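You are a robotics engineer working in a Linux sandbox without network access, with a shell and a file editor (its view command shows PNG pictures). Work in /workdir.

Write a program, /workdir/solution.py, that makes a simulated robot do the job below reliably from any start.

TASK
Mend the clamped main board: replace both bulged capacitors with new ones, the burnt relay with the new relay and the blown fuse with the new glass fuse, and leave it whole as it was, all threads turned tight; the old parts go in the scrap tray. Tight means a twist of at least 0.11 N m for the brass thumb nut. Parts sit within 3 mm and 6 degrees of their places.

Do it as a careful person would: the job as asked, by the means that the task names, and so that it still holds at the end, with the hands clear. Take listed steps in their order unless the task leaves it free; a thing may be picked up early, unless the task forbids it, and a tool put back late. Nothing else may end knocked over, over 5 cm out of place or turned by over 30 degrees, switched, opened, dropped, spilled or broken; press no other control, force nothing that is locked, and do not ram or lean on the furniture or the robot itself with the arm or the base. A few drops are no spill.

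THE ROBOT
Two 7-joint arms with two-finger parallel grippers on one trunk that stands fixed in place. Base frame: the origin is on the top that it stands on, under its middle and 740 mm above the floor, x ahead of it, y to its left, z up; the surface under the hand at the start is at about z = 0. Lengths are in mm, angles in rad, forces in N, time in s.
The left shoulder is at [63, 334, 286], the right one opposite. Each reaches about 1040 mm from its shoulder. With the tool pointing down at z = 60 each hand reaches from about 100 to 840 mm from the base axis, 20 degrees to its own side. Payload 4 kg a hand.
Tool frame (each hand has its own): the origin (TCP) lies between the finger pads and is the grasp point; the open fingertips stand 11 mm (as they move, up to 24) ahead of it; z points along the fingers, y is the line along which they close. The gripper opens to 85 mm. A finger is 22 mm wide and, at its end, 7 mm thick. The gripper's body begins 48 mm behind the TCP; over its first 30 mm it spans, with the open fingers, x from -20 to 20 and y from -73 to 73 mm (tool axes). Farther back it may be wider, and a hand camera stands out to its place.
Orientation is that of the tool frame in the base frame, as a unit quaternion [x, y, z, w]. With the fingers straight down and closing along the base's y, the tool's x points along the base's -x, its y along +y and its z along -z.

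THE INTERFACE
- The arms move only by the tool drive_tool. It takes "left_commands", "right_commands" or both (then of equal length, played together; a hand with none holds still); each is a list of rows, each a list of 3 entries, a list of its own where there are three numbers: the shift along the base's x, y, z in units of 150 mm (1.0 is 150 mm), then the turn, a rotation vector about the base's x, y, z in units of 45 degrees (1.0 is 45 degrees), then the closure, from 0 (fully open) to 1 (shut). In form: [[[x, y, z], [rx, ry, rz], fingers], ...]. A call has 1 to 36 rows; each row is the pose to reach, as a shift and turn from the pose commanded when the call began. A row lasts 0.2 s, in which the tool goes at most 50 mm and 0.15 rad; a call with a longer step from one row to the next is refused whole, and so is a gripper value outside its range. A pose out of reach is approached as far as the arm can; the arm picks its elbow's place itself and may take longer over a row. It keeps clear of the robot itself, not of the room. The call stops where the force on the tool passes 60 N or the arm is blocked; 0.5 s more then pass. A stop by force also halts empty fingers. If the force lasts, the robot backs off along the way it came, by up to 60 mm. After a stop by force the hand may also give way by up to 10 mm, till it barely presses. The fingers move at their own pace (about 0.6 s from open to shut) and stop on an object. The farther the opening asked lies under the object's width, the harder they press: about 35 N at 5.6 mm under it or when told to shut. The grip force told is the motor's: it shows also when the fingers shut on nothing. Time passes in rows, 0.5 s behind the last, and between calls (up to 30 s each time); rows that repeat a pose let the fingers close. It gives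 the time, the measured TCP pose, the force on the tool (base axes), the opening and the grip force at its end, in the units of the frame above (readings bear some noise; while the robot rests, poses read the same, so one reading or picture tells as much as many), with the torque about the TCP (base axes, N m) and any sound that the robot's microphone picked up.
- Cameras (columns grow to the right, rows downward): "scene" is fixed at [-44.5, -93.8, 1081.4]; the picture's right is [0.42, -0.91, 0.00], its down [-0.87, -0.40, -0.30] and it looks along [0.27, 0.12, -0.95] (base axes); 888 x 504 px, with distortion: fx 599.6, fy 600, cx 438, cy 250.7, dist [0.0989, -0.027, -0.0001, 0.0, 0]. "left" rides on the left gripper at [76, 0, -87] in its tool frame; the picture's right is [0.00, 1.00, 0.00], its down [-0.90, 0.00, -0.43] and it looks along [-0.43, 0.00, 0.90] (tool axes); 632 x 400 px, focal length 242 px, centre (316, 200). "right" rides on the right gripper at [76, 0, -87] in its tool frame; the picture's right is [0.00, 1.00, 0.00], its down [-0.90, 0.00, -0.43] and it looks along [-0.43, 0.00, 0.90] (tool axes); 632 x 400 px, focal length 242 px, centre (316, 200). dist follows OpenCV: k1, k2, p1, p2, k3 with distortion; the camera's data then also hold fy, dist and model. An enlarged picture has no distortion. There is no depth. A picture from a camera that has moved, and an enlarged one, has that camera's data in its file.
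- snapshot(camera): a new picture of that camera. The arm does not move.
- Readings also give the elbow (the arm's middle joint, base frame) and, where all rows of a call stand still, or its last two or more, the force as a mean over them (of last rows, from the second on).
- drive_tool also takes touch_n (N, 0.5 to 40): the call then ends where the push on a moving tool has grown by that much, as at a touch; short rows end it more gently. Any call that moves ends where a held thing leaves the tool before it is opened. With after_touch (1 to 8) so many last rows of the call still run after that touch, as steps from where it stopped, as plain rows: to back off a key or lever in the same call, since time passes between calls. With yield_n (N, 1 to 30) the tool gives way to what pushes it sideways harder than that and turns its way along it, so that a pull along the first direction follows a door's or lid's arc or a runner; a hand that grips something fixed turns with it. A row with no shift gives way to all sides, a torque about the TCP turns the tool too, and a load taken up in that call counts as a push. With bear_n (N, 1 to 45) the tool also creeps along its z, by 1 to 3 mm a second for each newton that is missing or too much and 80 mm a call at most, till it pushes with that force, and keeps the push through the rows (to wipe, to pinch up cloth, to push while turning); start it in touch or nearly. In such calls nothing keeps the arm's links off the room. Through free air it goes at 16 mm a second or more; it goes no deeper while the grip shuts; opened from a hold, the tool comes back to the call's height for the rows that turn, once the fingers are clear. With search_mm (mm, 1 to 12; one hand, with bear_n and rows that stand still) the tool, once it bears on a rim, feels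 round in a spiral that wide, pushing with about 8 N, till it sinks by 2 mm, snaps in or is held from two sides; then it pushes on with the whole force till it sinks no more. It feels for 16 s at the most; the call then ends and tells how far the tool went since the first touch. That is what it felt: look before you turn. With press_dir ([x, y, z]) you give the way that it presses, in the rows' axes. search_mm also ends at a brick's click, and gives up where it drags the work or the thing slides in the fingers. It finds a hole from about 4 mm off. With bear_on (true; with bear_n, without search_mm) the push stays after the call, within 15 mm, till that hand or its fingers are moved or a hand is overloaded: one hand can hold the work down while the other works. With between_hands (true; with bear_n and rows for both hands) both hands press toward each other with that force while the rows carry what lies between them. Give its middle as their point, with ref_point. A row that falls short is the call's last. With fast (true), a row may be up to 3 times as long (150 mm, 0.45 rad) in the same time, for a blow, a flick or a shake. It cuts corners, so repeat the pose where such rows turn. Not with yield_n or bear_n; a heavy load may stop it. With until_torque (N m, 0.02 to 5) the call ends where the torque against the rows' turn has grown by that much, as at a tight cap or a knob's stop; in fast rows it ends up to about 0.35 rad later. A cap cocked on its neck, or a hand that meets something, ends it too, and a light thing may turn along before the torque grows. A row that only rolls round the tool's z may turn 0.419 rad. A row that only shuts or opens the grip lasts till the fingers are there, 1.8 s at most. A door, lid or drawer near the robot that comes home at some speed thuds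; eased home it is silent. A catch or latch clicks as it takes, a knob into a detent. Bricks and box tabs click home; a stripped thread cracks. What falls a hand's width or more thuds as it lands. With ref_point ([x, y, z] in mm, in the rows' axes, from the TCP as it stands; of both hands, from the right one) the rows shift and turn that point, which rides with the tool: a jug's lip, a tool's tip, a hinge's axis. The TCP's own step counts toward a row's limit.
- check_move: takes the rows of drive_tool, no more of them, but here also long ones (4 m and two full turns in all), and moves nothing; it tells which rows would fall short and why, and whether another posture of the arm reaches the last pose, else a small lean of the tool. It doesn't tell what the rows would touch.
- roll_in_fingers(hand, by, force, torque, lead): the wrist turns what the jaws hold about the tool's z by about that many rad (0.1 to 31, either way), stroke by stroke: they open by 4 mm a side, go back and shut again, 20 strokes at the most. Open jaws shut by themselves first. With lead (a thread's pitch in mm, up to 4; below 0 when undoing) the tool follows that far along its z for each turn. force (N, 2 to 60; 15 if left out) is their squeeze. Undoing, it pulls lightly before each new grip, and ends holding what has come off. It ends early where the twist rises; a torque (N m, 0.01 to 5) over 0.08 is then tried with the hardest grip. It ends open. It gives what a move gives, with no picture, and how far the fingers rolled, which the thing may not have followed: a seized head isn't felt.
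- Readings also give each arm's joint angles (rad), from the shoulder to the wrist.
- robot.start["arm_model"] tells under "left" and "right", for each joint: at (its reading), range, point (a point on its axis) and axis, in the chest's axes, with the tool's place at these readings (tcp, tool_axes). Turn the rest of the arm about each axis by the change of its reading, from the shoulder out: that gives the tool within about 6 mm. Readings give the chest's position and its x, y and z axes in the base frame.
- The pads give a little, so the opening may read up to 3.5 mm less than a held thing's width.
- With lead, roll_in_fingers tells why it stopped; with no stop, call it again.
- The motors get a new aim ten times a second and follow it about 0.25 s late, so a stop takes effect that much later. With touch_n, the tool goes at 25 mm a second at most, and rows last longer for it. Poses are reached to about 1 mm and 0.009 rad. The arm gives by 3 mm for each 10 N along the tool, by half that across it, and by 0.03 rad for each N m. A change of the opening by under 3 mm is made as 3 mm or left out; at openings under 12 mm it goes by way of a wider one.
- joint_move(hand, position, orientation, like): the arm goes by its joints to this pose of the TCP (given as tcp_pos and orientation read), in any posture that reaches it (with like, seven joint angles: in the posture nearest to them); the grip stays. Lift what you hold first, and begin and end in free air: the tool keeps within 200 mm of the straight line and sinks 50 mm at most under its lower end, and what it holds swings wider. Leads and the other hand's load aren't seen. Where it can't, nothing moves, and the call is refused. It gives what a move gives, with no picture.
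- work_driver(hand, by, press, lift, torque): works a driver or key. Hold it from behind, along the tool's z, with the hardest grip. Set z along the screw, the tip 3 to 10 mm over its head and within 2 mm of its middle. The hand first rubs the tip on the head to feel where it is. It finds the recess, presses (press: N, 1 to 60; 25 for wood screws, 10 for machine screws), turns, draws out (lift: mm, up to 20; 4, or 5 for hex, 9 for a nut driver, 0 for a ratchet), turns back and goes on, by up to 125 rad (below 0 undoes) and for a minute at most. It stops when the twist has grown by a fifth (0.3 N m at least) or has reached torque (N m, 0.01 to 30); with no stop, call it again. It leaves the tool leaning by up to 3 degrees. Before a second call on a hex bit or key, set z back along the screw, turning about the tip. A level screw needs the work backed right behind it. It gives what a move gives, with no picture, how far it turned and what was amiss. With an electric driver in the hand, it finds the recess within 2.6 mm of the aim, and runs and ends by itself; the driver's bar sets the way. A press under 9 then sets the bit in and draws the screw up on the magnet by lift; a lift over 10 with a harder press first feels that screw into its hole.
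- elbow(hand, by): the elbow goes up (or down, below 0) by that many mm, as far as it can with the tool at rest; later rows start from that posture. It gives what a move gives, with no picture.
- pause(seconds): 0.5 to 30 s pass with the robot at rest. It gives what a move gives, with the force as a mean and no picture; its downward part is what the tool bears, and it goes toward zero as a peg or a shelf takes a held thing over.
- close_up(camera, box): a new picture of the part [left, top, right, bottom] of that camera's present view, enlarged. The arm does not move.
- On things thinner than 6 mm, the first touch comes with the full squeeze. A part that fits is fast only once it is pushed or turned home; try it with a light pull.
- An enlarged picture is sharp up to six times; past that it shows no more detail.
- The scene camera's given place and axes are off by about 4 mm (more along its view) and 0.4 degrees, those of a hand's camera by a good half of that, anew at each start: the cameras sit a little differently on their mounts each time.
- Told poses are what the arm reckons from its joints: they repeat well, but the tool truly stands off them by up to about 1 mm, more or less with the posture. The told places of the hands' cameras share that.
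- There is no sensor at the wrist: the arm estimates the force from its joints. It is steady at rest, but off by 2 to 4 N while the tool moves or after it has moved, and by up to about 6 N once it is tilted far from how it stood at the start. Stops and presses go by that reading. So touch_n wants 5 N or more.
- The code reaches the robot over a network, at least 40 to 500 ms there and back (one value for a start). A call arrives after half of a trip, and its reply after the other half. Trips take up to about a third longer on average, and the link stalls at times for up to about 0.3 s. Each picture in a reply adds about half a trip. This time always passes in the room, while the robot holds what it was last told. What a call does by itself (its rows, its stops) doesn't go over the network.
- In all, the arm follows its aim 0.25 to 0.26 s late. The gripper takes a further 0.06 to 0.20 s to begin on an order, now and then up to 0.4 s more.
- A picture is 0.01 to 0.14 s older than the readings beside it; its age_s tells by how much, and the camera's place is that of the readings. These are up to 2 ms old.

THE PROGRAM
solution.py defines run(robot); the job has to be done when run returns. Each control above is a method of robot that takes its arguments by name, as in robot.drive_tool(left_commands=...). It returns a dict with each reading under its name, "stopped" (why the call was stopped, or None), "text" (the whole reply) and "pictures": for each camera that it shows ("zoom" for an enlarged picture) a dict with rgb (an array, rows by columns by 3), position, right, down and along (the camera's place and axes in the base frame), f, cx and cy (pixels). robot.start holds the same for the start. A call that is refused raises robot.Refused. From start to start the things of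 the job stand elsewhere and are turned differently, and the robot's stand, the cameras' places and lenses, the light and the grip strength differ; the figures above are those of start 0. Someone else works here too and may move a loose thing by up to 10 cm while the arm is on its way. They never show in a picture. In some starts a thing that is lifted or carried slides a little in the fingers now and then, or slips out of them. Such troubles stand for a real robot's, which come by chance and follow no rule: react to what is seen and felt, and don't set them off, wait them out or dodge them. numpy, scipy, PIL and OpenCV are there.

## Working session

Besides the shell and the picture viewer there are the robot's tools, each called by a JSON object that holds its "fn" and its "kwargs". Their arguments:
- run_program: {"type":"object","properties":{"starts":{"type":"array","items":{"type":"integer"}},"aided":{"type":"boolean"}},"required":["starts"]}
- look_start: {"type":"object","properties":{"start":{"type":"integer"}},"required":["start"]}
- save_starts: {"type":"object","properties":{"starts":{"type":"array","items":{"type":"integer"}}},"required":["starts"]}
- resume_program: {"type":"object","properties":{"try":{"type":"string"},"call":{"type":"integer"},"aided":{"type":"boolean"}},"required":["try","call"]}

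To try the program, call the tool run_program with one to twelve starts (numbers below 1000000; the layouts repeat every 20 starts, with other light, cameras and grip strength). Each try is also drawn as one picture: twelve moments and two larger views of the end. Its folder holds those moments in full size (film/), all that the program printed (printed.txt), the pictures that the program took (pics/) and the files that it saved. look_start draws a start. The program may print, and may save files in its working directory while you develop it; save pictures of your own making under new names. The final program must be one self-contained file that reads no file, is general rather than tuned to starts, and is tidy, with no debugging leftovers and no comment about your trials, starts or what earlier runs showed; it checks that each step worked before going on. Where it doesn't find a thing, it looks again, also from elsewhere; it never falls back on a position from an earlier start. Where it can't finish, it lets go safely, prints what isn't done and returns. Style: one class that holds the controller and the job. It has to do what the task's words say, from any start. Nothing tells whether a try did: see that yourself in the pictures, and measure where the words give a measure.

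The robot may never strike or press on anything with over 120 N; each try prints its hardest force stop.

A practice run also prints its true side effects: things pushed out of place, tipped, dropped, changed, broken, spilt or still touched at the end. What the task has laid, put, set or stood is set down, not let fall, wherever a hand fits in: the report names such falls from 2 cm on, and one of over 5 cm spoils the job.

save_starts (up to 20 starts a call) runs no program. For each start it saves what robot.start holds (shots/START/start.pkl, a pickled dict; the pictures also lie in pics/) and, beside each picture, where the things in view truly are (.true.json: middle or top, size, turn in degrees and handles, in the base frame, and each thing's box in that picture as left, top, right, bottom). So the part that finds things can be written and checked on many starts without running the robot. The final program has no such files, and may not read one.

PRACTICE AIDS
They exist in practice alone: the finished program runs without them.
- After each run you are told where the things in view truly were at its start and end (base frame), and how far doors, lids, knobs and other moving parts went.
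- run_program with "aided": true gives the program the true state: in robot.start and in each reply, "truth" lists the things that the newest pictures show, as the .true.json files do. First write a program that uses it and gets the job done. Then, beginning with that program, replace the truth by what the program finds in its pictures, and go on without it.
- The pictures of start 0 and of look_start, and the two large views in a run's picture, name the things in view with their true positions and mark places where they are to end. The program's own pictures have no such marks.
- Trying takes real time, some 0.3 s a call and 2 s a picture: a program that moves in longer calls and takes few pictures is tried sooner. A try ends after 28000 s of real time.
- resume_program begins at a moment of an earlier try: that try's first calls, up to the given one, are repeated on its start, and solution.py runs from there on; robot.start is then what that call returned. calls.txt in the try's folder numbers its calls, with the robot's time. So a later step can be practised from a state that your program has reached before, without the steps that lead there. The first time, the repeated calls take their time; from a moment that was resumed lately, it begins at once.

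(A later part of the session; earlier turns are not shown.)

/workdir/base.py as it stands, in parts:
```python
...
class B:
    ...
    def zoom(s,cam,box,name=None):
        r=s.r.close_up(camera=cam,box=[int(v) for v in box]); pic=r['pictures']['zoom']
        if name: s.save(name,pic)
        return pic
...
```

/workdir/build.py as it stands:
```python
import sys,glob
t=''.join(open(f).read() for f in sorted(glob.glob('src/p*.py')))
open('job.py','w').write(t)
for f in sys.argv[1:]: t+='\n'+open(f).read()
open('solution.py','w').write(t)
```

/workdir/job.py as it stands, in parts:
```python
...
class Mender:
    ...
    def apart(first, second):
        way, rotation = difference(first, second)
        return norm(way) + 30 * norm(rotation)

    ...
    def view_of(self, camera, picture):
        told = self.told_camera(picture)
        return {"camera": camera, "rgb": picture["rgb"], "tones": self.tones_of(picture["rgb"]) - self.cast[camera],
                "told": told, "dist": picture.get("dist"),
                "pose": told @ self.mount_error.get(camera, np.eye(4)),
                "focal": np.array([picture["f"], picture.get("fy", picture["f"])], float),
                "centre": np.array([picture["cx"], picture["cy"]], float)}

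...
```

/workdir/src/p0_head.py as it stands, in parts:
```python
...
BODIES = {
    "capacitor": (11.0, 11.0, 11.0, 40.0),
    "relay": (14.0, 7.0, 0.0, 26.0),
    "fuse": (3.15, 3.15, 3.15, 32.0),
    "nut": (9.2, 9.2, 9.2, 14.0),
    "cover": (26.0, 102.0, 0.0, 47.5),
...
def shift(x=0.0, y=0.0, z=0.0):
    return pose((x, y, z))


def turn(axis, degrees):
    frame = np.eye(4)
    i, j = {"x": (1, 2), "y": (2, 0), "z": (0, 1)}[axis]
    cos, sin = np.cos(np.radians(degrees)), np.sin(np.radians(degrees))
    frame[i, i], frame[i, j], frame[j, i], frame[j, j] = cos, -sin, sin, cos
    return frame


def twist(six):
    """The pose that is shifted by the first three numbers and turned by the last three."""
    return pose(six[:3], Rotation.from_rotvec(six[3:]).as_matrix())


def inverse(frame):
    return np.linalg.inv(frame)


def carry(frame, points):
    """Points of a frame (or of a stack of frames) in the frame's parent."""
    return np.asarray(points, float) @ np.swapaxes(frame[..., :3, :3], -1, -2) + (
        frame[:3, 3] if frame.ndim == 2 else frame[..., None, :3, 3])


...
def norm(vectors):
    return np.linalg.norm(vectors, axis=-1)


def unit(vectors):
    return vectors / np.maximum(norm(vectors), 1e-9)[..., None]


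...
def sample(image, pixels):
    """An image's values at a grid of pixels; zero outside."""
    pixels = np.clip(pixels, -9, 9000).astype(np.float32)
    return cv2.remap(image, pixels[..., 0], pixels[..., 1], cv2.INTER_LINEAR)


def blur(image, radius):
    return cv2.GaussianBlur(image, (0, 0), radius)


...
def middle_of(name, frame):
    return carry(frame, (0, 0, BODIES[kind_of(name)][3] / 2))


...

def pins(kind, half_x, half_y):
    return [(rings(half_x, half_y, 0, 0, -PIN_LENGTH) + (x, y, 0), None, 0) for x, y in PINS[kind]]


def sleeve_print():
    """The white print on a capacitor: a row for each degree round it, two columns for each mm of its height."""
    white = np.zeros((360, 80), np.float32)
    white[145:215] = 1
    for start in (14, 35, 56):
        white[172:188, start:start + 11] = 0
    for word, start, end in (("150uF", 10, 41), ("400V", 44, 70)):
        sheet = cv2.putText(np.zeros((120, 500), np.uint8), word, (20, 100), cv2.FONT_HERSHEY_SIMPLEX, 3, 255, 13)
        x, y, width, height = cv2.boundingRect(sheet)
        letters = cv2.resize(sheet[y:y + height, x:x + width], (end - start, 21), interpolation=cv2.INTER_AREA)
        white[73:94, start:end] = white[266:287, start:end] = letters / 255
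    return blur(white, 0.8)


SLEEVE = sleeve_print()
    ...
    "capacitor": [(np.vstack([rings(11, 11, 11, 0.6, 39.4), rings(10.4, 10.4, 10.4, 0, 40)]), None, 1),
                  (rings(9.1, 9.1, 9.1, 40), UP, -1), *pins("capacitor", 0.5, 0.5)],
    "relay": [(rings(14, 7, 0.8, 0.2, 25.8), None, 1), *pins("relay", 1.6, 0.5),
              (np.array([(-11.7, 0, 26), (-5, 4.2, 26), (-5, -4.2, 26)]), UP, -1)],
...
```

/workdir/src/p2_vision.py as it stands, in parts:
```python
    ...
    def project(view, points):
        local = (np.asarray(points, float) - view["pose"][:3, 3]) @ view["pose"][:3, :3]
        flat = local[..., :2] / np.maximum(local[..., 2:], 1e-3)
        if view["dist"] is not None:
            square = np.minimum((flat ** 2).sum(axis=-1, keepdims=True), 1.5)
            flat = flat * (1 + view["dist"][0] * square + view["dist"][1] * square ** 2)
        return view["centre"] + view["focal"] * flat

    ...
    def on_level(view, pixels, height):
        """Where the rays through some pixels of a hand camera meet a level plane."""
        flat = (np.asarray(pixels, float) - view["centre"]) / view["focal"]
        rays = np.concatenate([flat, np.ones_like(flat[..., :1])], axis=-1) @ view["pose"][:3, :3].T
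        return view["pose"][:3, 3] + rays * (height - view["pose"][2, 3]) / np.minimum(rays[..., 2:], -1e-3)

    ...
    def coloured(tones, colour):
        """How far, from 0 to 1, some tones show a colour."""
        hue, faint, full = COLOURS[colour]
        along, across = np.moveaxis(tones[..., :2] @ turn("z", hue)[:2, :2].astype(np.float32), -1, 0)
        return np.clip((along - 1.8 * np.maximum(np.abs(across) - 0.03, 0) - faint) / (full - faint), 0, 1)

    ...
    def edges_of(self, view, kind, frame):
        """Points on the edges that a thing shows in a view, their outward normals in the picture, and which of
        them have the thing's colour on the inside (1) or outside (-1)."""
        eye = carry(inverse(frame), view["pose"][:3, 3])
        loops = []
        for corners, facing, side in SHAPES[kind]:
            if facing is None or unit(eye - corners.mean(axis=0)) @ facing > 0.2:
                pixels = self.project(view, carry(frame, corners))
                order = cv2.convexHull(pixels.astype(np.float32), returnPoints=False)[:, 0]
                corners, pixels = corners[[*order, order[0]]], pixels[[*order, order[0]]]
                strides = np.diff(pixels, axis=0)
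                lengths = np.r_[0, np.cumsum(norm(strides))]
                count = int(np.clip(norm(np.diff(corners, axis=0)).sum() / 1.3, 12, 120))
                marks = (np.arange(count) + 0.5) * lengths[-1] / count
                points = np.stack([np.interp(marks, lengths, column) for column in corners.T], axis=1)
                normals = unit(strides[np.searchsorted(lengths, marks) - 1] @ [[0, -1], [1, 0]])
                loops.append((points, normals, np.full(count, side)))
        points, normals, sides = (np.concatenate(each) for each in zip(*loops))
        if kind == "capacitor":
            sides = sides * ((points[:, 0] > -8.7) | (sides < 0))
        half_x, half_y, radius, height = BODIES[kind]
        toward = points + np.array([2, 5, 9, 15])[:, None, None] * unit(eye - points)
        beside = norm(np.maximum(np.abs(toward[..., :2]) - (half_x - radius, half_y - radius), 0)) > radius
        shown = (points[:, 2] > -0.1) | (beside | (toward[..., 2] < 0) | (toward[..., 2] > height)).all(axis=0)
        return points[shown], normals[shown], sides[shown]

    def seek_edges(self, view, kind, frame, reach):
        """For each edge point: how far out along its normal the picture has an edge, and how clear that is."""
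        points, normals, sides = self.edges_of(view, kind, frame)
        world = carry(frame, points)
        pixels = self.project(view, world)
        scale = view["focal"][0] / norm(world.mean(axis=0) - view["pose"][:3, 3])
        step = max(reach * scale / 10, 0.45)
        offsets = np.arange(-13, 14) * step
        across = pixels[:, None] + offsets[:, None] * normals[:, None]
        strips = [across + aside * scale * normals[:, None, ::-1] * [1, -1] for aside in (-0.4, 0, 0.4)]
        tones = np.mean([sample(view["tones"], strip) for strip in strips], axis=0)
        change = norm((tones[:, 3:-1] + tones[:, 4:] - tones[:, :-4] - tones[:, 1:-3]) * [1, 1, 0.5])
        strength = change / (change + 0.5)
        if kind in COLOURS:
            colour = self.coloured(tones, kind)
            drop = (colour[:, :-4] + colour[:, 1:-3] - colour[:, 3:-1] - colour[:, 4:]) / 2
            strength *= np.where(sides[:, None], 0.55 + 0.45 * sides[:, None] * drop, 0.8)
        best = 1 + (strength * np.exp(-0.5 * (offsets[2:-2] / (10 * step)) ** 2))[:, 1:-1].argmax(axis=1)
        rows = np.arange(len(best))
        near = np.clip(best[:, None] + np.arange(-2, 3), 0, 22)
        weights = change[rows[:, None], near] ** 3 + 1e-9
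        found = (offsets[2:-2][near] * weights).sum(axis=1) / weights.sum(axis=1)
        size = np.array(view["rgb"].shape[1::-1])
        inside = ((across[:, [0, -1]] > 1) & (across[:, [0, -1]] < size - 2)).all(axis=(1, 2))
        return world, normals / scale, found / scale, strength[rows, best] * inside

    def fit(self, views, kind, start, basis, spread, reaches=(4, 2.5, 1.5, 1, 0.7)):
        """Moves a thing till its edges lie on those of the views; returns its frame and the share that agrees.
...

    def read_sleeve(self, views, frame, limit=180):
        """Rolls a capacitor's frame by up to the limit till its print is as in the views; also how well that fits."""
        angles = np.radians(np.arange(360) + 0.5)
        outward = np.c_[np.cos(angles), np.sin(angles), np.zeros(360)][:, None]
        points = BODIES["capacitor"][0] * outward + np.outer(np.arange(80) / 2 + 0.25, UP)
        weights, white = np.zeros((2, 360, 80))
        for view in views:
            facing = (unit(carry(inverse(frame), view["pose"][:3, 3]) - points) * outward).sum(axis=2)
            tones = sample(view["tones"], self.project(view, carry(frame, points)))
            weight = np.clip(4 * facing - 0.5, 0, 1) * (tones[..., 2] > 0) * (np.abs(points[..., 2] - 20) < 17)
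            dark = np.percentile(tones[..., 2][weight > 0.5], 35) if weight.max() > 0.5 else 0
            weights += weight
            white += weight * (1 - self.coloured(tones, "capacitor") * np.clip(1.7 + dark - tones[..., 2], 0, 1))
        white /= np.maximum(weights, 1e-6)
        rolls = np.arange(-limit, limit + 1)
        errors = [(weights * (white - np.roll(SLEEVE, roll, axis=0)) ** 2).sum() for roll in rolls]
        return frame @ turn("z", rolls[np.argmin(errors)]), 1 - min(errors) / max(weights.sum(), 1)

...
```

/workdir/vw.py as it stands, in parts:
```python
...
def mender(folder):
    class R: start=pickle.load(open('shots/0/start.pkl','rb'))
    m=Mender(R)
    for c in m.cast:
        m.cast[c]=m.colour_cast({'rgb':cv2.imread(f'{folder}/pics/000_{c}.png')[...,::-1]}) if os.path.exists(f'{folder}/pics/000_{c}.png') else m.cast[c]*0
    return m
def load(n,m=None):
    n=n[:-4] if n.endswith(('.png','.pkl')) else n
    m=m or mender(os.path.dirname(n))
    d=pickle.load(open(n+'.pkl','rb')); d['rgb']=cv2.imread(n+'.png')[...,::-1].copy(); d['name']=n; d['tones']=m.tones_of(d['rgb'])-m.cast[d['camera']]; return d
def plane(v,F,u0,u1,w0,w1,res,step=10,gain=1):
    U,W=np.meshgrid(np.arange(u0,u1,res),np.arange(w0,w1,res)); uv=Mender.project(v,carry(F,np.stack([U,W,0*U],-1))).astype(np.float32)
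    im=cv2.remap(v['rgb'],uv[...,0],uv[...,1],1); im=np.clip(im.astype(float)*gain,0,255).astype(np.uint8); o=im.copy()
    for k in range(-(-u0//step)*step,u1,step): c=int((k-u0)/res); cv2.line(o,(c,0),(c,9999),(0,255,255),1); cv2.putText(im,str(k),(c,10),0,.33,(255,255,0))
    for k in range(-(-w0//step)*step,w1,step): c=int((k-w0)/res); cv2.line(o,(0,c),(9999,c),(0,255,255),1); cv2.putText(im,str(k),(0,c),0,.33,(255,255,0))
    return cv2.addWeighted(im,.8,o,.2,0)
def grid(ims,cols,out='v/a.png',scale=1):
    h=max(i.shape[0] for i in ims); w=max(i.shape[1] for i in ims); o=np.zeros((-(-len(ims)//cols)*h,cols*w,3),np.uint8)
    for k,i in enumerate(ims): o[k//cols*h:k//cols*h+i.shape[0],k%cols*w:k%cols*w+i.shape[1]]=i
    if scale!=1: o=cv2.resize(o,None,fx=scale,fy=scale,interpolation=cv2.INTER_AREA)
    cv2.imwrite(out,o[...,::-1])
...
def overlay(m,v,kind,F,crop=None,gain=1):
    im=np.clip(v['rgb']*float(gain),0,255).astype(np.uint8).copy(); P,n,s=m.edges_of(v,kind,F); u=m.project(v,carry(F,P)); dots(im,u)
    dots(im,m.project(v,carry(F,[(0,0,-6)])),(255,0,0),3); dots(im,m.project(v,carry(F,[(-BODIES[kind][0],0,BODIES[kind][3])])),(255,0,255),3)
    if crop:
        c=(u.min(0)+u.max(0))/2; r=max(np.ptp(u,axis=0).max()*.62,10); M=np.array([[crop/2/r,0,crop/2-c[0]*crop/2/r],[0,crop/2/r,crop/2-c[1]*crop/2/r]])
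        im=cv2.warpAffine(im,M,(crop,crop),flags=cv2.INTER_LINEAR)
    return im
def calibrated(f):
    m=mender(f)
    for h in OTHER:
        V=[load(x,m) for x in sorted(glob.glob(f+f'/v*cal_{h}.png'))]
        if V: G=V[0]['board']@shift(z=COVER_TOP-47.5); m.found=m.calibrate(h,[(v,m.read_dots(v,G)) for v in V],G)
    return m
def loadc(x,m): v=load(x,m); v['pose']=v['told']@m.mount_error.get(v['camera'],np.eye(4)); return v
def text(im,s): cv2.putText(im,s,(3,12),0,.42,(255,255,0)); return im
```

View /workdir/v/a.png

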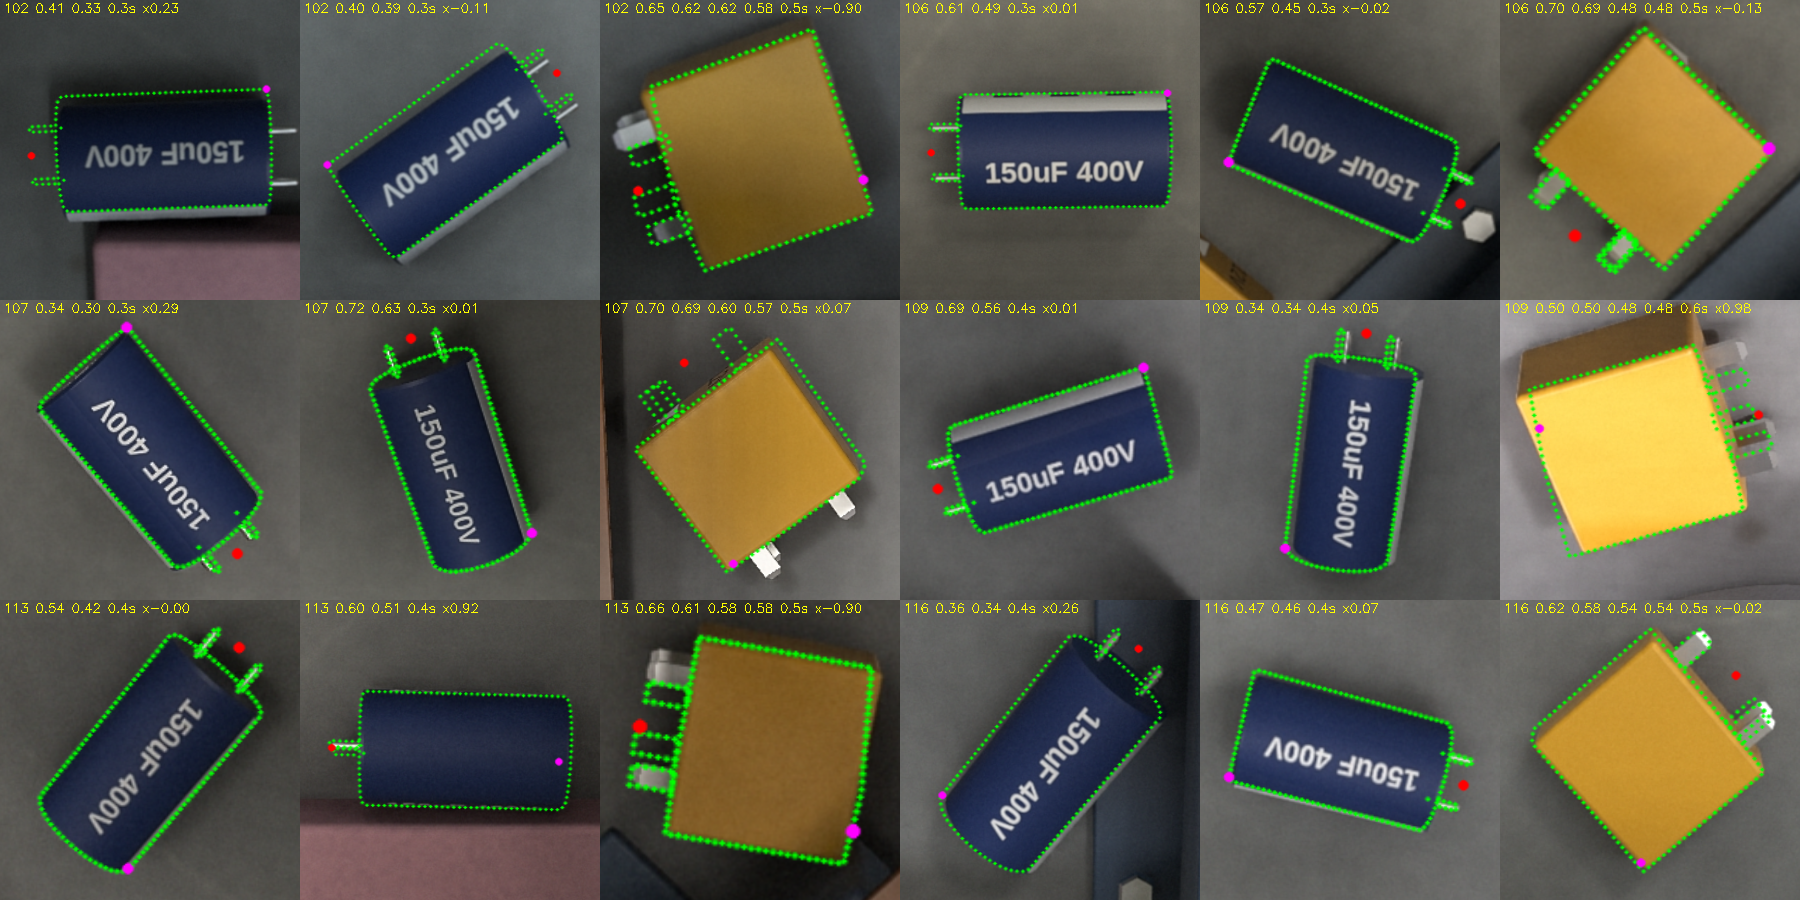

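```bash
cd /workdir && python3 - <<'E'
p='src/p0_head.py'; t=open(p).read()
a=t.index("def pins(kind"); b=t.index("def sleeve_print")
t=t[:a]+t[b:]
t=t.replace(''', *pins("capacitor", 0.5, 0.5)]''',']').replace(''' *pins("relay", 1.6, 0.5),''','')
open(p,'w').write(t)
p='src/p2_vision.py'; t=open(p).read()
a=t.index("        half_x, half_y, radius, height = BODIES[kind]\n        toward"); b=t.index("    def seek_edges")
t=t[:a]+"        return points, normals, sides\n\n"+t[b:]
t=t[:t.index("    def read_sleeve")]
t+='''    def patch(self, view, kind, middle, count=112):
        """A small picture of a thing's colour round a point: the eye, the rays, the colour and where that counts."""
        eye, (half_x, half_y, _, height) = view["pose"][:3, 3], BODIES[kind]
        reach = 1.1 * norm([half_x, half_y, height / 2]) + 6
        right = unit(np.cross(view["pose"][:3, 1], middle - eye))
        offsets = np.linspace(-reach, reach, count)
        points = middle + offsets[:, None] * right + offsets[:, None, None] * unit(np.cross(middle - eye, right))
        pixels = self.project(view, points)
        radius = 0.4 * norm(pixels[0, 1] - pixels[0, 0])
        colour = sample(blur(self.coloured(view["tones"], kind), radius), pixels)
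        counts = sample((view["rgb"].min(axis=2) < 245).astype(np.float32), pixels)
        return eye, (points - eye).astype(np.float32), colour, counts

    @staticmethod
    def render(kind, frame, eye, rays):
        """Where a thing shows its colour along some rays."""
        half_x, half_y, radius, height = BODIES[kind]
        ox, oy, oz = carry(inverse(frame), eye).astype(np.float32)
        dx, dy, dz = np.moveaxis(rays @ frame[:3, :3].astype(np.float32) + 1e-6, -1, 0)

        def between(origin, way, low, high):
            first, second = (low - origin) / way, (high - origin) / way
            return np.minimum(first, second), np.maximum(first, second)

        if radius == half_x:
            square = dx ** 2 + dy ** 2
            nearest = -(ox * dx + oy * dy) / square
            half = np.sqrt(np.maximum(radius ** 2 - (ox + nearest * dx) ** 2 - (oy + nearest * dy) ** 2, 0) / square)
            side, leave = nearest - half, nearest + half
        else:
            (in_x, out_x), (in_y, out_y) = between(ox, dx, -half_x, half_x), between(oy, dy, -half_y, half_y)
            side, leave = np.maximum(in_x, in_y), np.minimum(out_x, out_y)
        end, far_end = between(oz, dz, 0, height)
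        enter = np.maximum(side, end)
        x, y, z = ox + enter * dx, oy + enter * dy, oz + enter * dz
        top, colour = (end > side) & (oz > height), (enter < np.minimum(leave, far_end)).astype(np.float32)
        if kind == "capacitor":
            white = cv2.remap(SLEEVE, 2 * z - 0.5, np.degrees(np.arctan2(y, x)) - 0.5, cv2.INTER_LINEAR,
                              borderMode=cv2.BORDER_WRAP)
            colour *= 1 - np.where(end > side, top & (np.hypot(x, y) < 9.1), white)
        if kind == "relay":
            colour *= ~(top & (x < -5) & (np.abs(y) < 0.63 * (x + 11.7)))
        return colour

    def mismatch(self, patches, kind, frame, softness=1.0):
        return np.concatenate([(blur((self.render(kind, frame, eye, rays) - colour) * counts, softness)
                                [::2, ::2]).ravel() for eye, rays, colour, counts in patches])

    def match(self, patches, kind, start, basis, spread, softnesses=(4, 4, 2.5, 2.5, 1.5, 1.5, 1, 1)):
        """Moves a thing till it covers its colour in the patches; basis and spread are as for fit."""
        spread = np.array(spread) * [1, 1, 1, *[np.pi / 180] * 3]
        size = norm(BODIES[kind]) / 50
        steps = np.array([0.4 * size] * 3 + [0.03] * 3) / spread

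        def errors(values, softness):
            return self.mismatch(patches, kind, basis @ twist(values * spread) @ inverse(basis) @ start, softness)

        values = np.zeros(6)
        for softness in softnesses:
            slopes = np.array([(errors(values + nudge, softness) - errors(values - nudge, softness)) / (2 * step)
                               for nudge, step in zip(np.diag(steps), steps)])
            values -= np.linalg.solve(slopes @ slopes.T + np.eye(6) / 8, slopes @ errors(values, softness) + values / 8)
        return basis @ twist(values * spread) @ inverse(basis) @ start

    def overlap(self, patches, kind, frame):
        """How well, up to 1, a thing covers its colour in the patch where it does so least."""
        shares = []
        for eye, rays, colour, counts in patches:
            shown = self.render(kind, frame, eye, rays)
            near = cv2.dilate(shown, np.ones((15, 15))) * counts
            shares.append((np.minimum(shown, colour) * near).sum() / max((np.maximum(shown, colour) * near).sum(), 200))
        return min(shares)

    def likeliest(self, patches, kind, frames):
        return sorted(frames, key=lambda frame: norm(self.mismatch(patches, kind, frame)))

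    def best_pose(self, views, kind, middle):
        """Of all the ways that a thing may rest round a point, the one that suits the views best, and how well."""
        patches = [self.patch(view, kind, middle) for view in views]
        rests = [np.eye(4)]
        if kind == "capacitor":
            rests = [turn("x", tilt) @ turn("z", roll) for tilt in (90, 180) for roll in range(0, 360, 30)]
        if kind == "relay":
            rests = [turn("x", tilt) @ turn("z", roll) for tilt in (0, 90, 180) for roll in range(0, 360, 90)]
        if kind == "nut":
            rests.append(turn("x", 90))
        centred, loose = shift(z=-BODIES[kind][3] / 2), (5, 5, 4 if len(views) > 1 else 1, 6, 6, 20)
        frames = self.likeliest(patches, kind, [shift(*middle) @ turn("z", heading) @ rest @ centred
                                                for rest in rests for heading in range(0, 360, 20)])
        frames = [self.match(patches, kind, frame, shift(*middle), loose, (4, 3, 2)) for frame in frames[:5]]
        frame = self.likeliest(patches, kind, frames)[0] @ inverse(centred)
        turns = [np.eye(4)]
        if kind == "capacitor":
            turns = [turn("x", tilt) @ turn("z", roll) for tilt in (0, 180) for roll in range(0, 360, 12)]
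        if kind == "relay":
            turns = [turn("y", tilt) @ turn("z", roll) for tilt in range(0, 360, 90) for roll in (0, 180)]
        frames = self.likeliest(patches, kind, [frame @ each @ centred for each in turns])
        frames = [self.match(patches, kind, frame, shift(*middle), loose, (2, 1.5, 1, 1)) for frame in frames[:8]]
        frame = self.likeliest(patches, kind, frames)[0]
        return frame, self.overlap(patches, kind, frame)
'''
open(p,'w').write(t)
E
python3 build.py; cat >> vw.py <<'E'
def compare(m,v,kind,F,size=150,mid=None):
    eye,rays,col,cnt=m.patch(v,kind,middle_of(kind,F) if mid is None else mid); r=m.render(kind,F,eye,rays)
    return cv2.resize((np.dstack([r,col,col*0+(1-cnt)*.5])*255).astype(np.uint8),(size,size))
E
cat > c5.py <<'E'
from vw import *
import time
ims=[]
for f in sorted(glob.glob('runs/011*')):
    m=calibrated(f); o=m.likeliest; L=[]
    def spy(p,k,fr):
        r=o(p,k,fr); L[:]=[(norm(m.mismatch(p,k,x))**2,m.apart(x,r[0])) for x in r[:8]]; return r
    m.likeliest=spy
    for x in sorted(glob.glob(f+'/v*part_*.png')):
        v=loadc(x,m); k=x[:-4].split('_')[-1]; t0=time.time(); L.clear()
        cm=m.coloured(v['tones'],k); n,lab,st,cen=cv2.connectedComponentsWithStats(cv2.morphologyEx((cm>.5).astype(np.uint8),cv2.MORPH_CLOSE,np.ones((9,9))))
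        i=1+np.argmax(st[1:,4]/(1+norm(cen[1:]-(316,200))/60)); z=BODIES[k][1]; c=m.on_level(v,cen[i],z)
        F,s=m.best_pose([v],k,c); alt=[e for e,d in L if d>20]
        im=overlay(m,v,k,F,300); im[-110:,:110]=compare(m,v,k,F,110)
        ims.append(text(im,f'{f[-3:]} {s:.2f} {L[0][0]:.1f}/{alt[0] if alt else 0:.1f} {time.time()-t0:.1f}s x{F[2,0]:.2f} z{F[2,2]:.2f}'))
grid(ims,6)
E
OMP_NUM_THREADS=1 python3 c5.py
```

```text
(no output)
```

View /workdir/v/a.png

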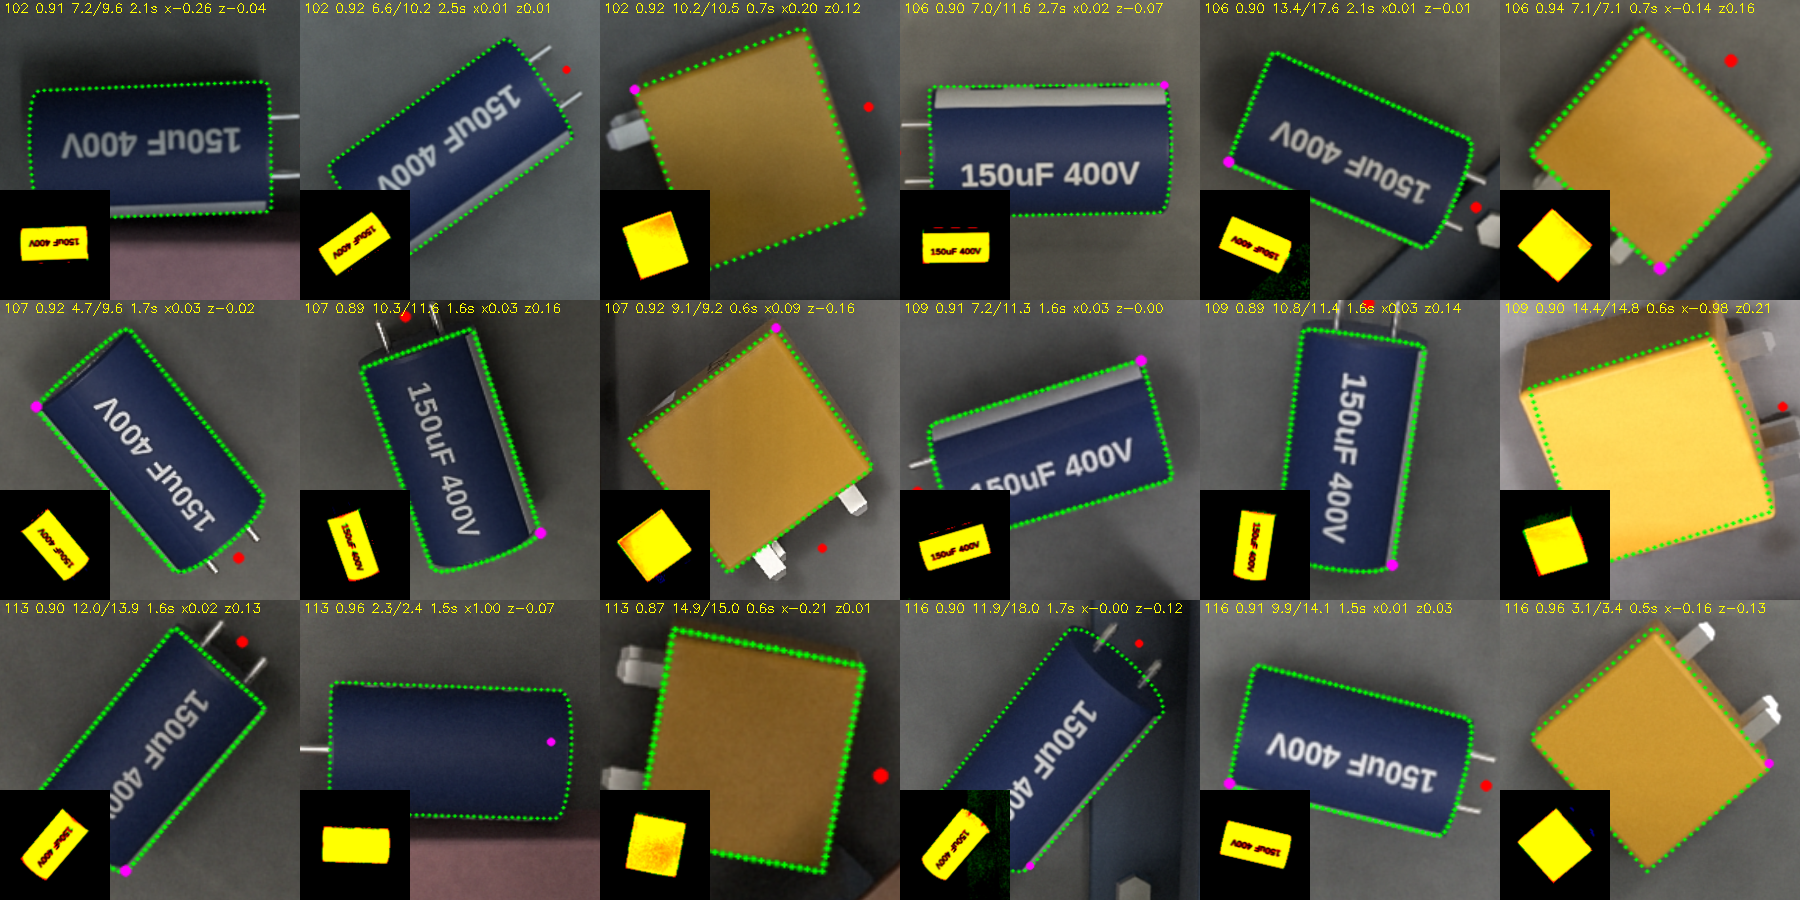

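```bash
cd /workdir && cat > c7.py <<'E'
from vw import *
def old(n):
    j=json.load(open(n+'.json')); j['rgb']=cv2.imread(n+'.png')[...,::-1].copy(); m=mender('runs/002_start0'); return m.view_of('right',j)
if __name__=='__main__':
    ims=[plane(old('runs/006_start0/pics/178_zoom'),shift(240,12,35.5),-20,20,-20,20,.08,5,1.3),plane(old('runs/008_start0/pics/176_zoom'),shift(240,-24,35.5),-25,20,-20,20,.08,5,1.3),
     plane(old('runs/005_start0/pics/162_zoom'),shift(240,-24,61.5),-20,20,-20,20,.08,5,1.3)]
    grid(ims,3)
E
cat runs/006_start0/calls.txt | sed -n '166,182p' | cut -c1-100; sed -n '172,186p' runs/008_start0/calls.txt | cut -c1-100; cmp runs/008_start0/r2.png runs/008_start0/pics/176_zoom.png; python3 c7.py
```

```text
166 320.5 s drive_tool
167 322.1 s drive_tool
168 323.6 s drive_tool
169 325.0 s drive_tool
170 326.0 s drive_tool
171 327.6 s drive_tool
172 329.0 s drive_tool
173 330.5 s drive_tool
174 330.6 s close_up
172 329.9 s drive_tool
173 330.9 s drive_tool
174 332.3 s drive_tool
175 333.8 s drive_tool
176 335.2 s drive_tool
177 336.6 s drive_tool
178 338.0 s drive_tool
179 339.4 s drive_tool
runs/008_start0/r2.png runs/008_start0/pics/176_zoom.png differ: byte 35, line 4
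```

View /workdir/v/a.png

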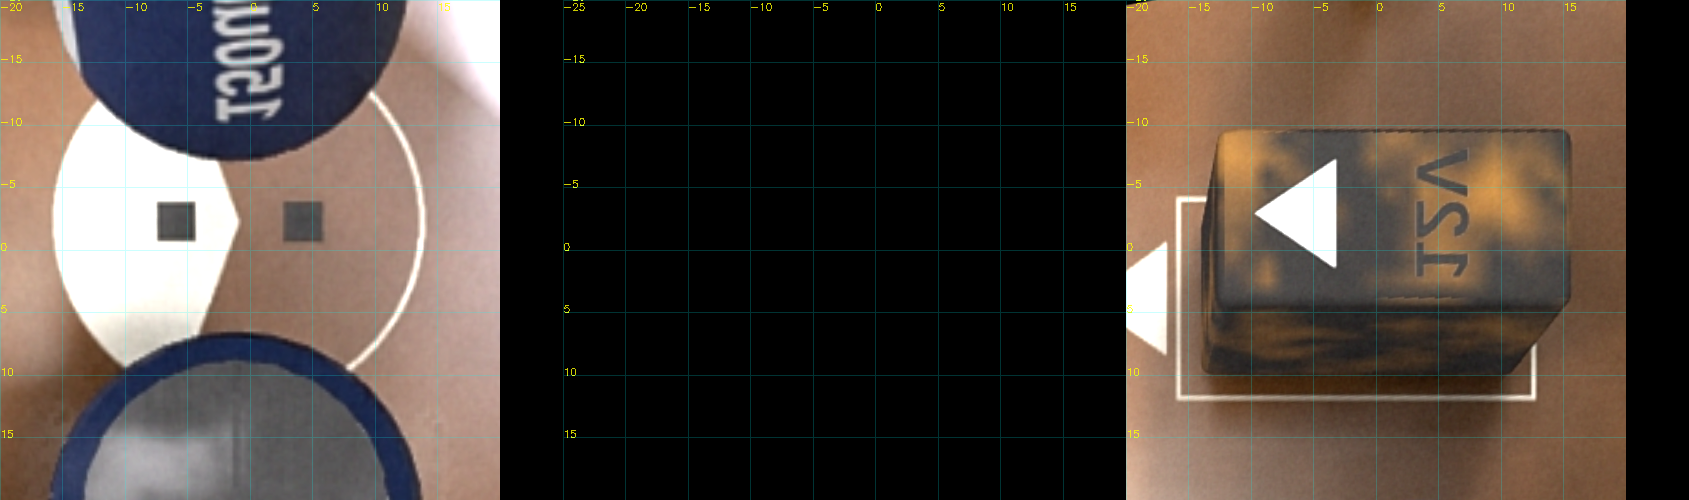

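```bash
cd /workdir && python3 - <<'E'
from c7 import *
r=cv2.imread('runs/008_start0/r2.png')
for f in glob.glob('runs/008_start0/pics/*zoom.png'):
    if np.abs(cv2.imread(f).astype(int)-r).mean()<3: n=f[:-4]
print(n)
ims=[plane(old(n),shift(240,-24,35.5),-25,20,-15,15,.07,5,1.3),plane(old('runs/002_start0/pics/'+[os.path.basename(f)[:-4] for f in glob.glob('runs/002_start0/pics/*zoom.png') if np.abs(cv2.imread(f).astype(int)-cv2.imread('runs/002_start0/fuse.png')).mean()<3][0]),shift(191,30,46)@turn('z',90),-25,25,-15,15,.07,5,1)]
grid(ims,2)
E
```

```text
runs/008_start0/pics/207_zoomTraceback (most recent call last):
  File "<stdin>", line 6, in <module>
ValueError: operands could not be broadcast together with shapes (505,888,3) (400,632,3) 
```

View /workdir/v/a.png

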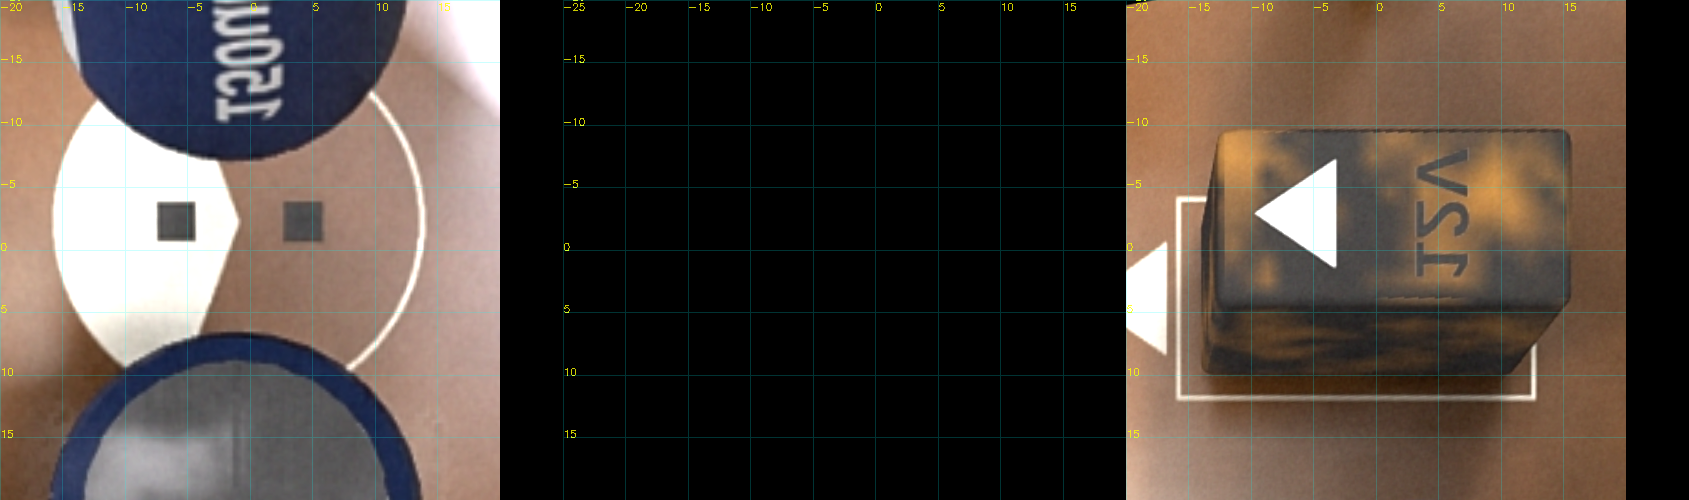

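```bash
cd /workdir && python3 - <<'E'
from c7 import *
r=cv2.imread('runs/002_start0/fuse.png')
n=[f[:-4] for f in glob.glob('runs/002_start0/pics/*zoom.png') if cv2.imread(f).shape==r.shape and np.abs(cv2.imread(f).astype(int)-r).mean()<3][0]
ims=[plane(old('runs/008_start0/pics/207_zoom'),shift(240,-24,35.5),-25,20,-15,15,.07,5,1.3),plane(old(n),shift(191,30,46)@turn('z',90),-25,25,-15,15,.07,5,1)]
grid(ims,2)
E
```

```text
(no output)
```

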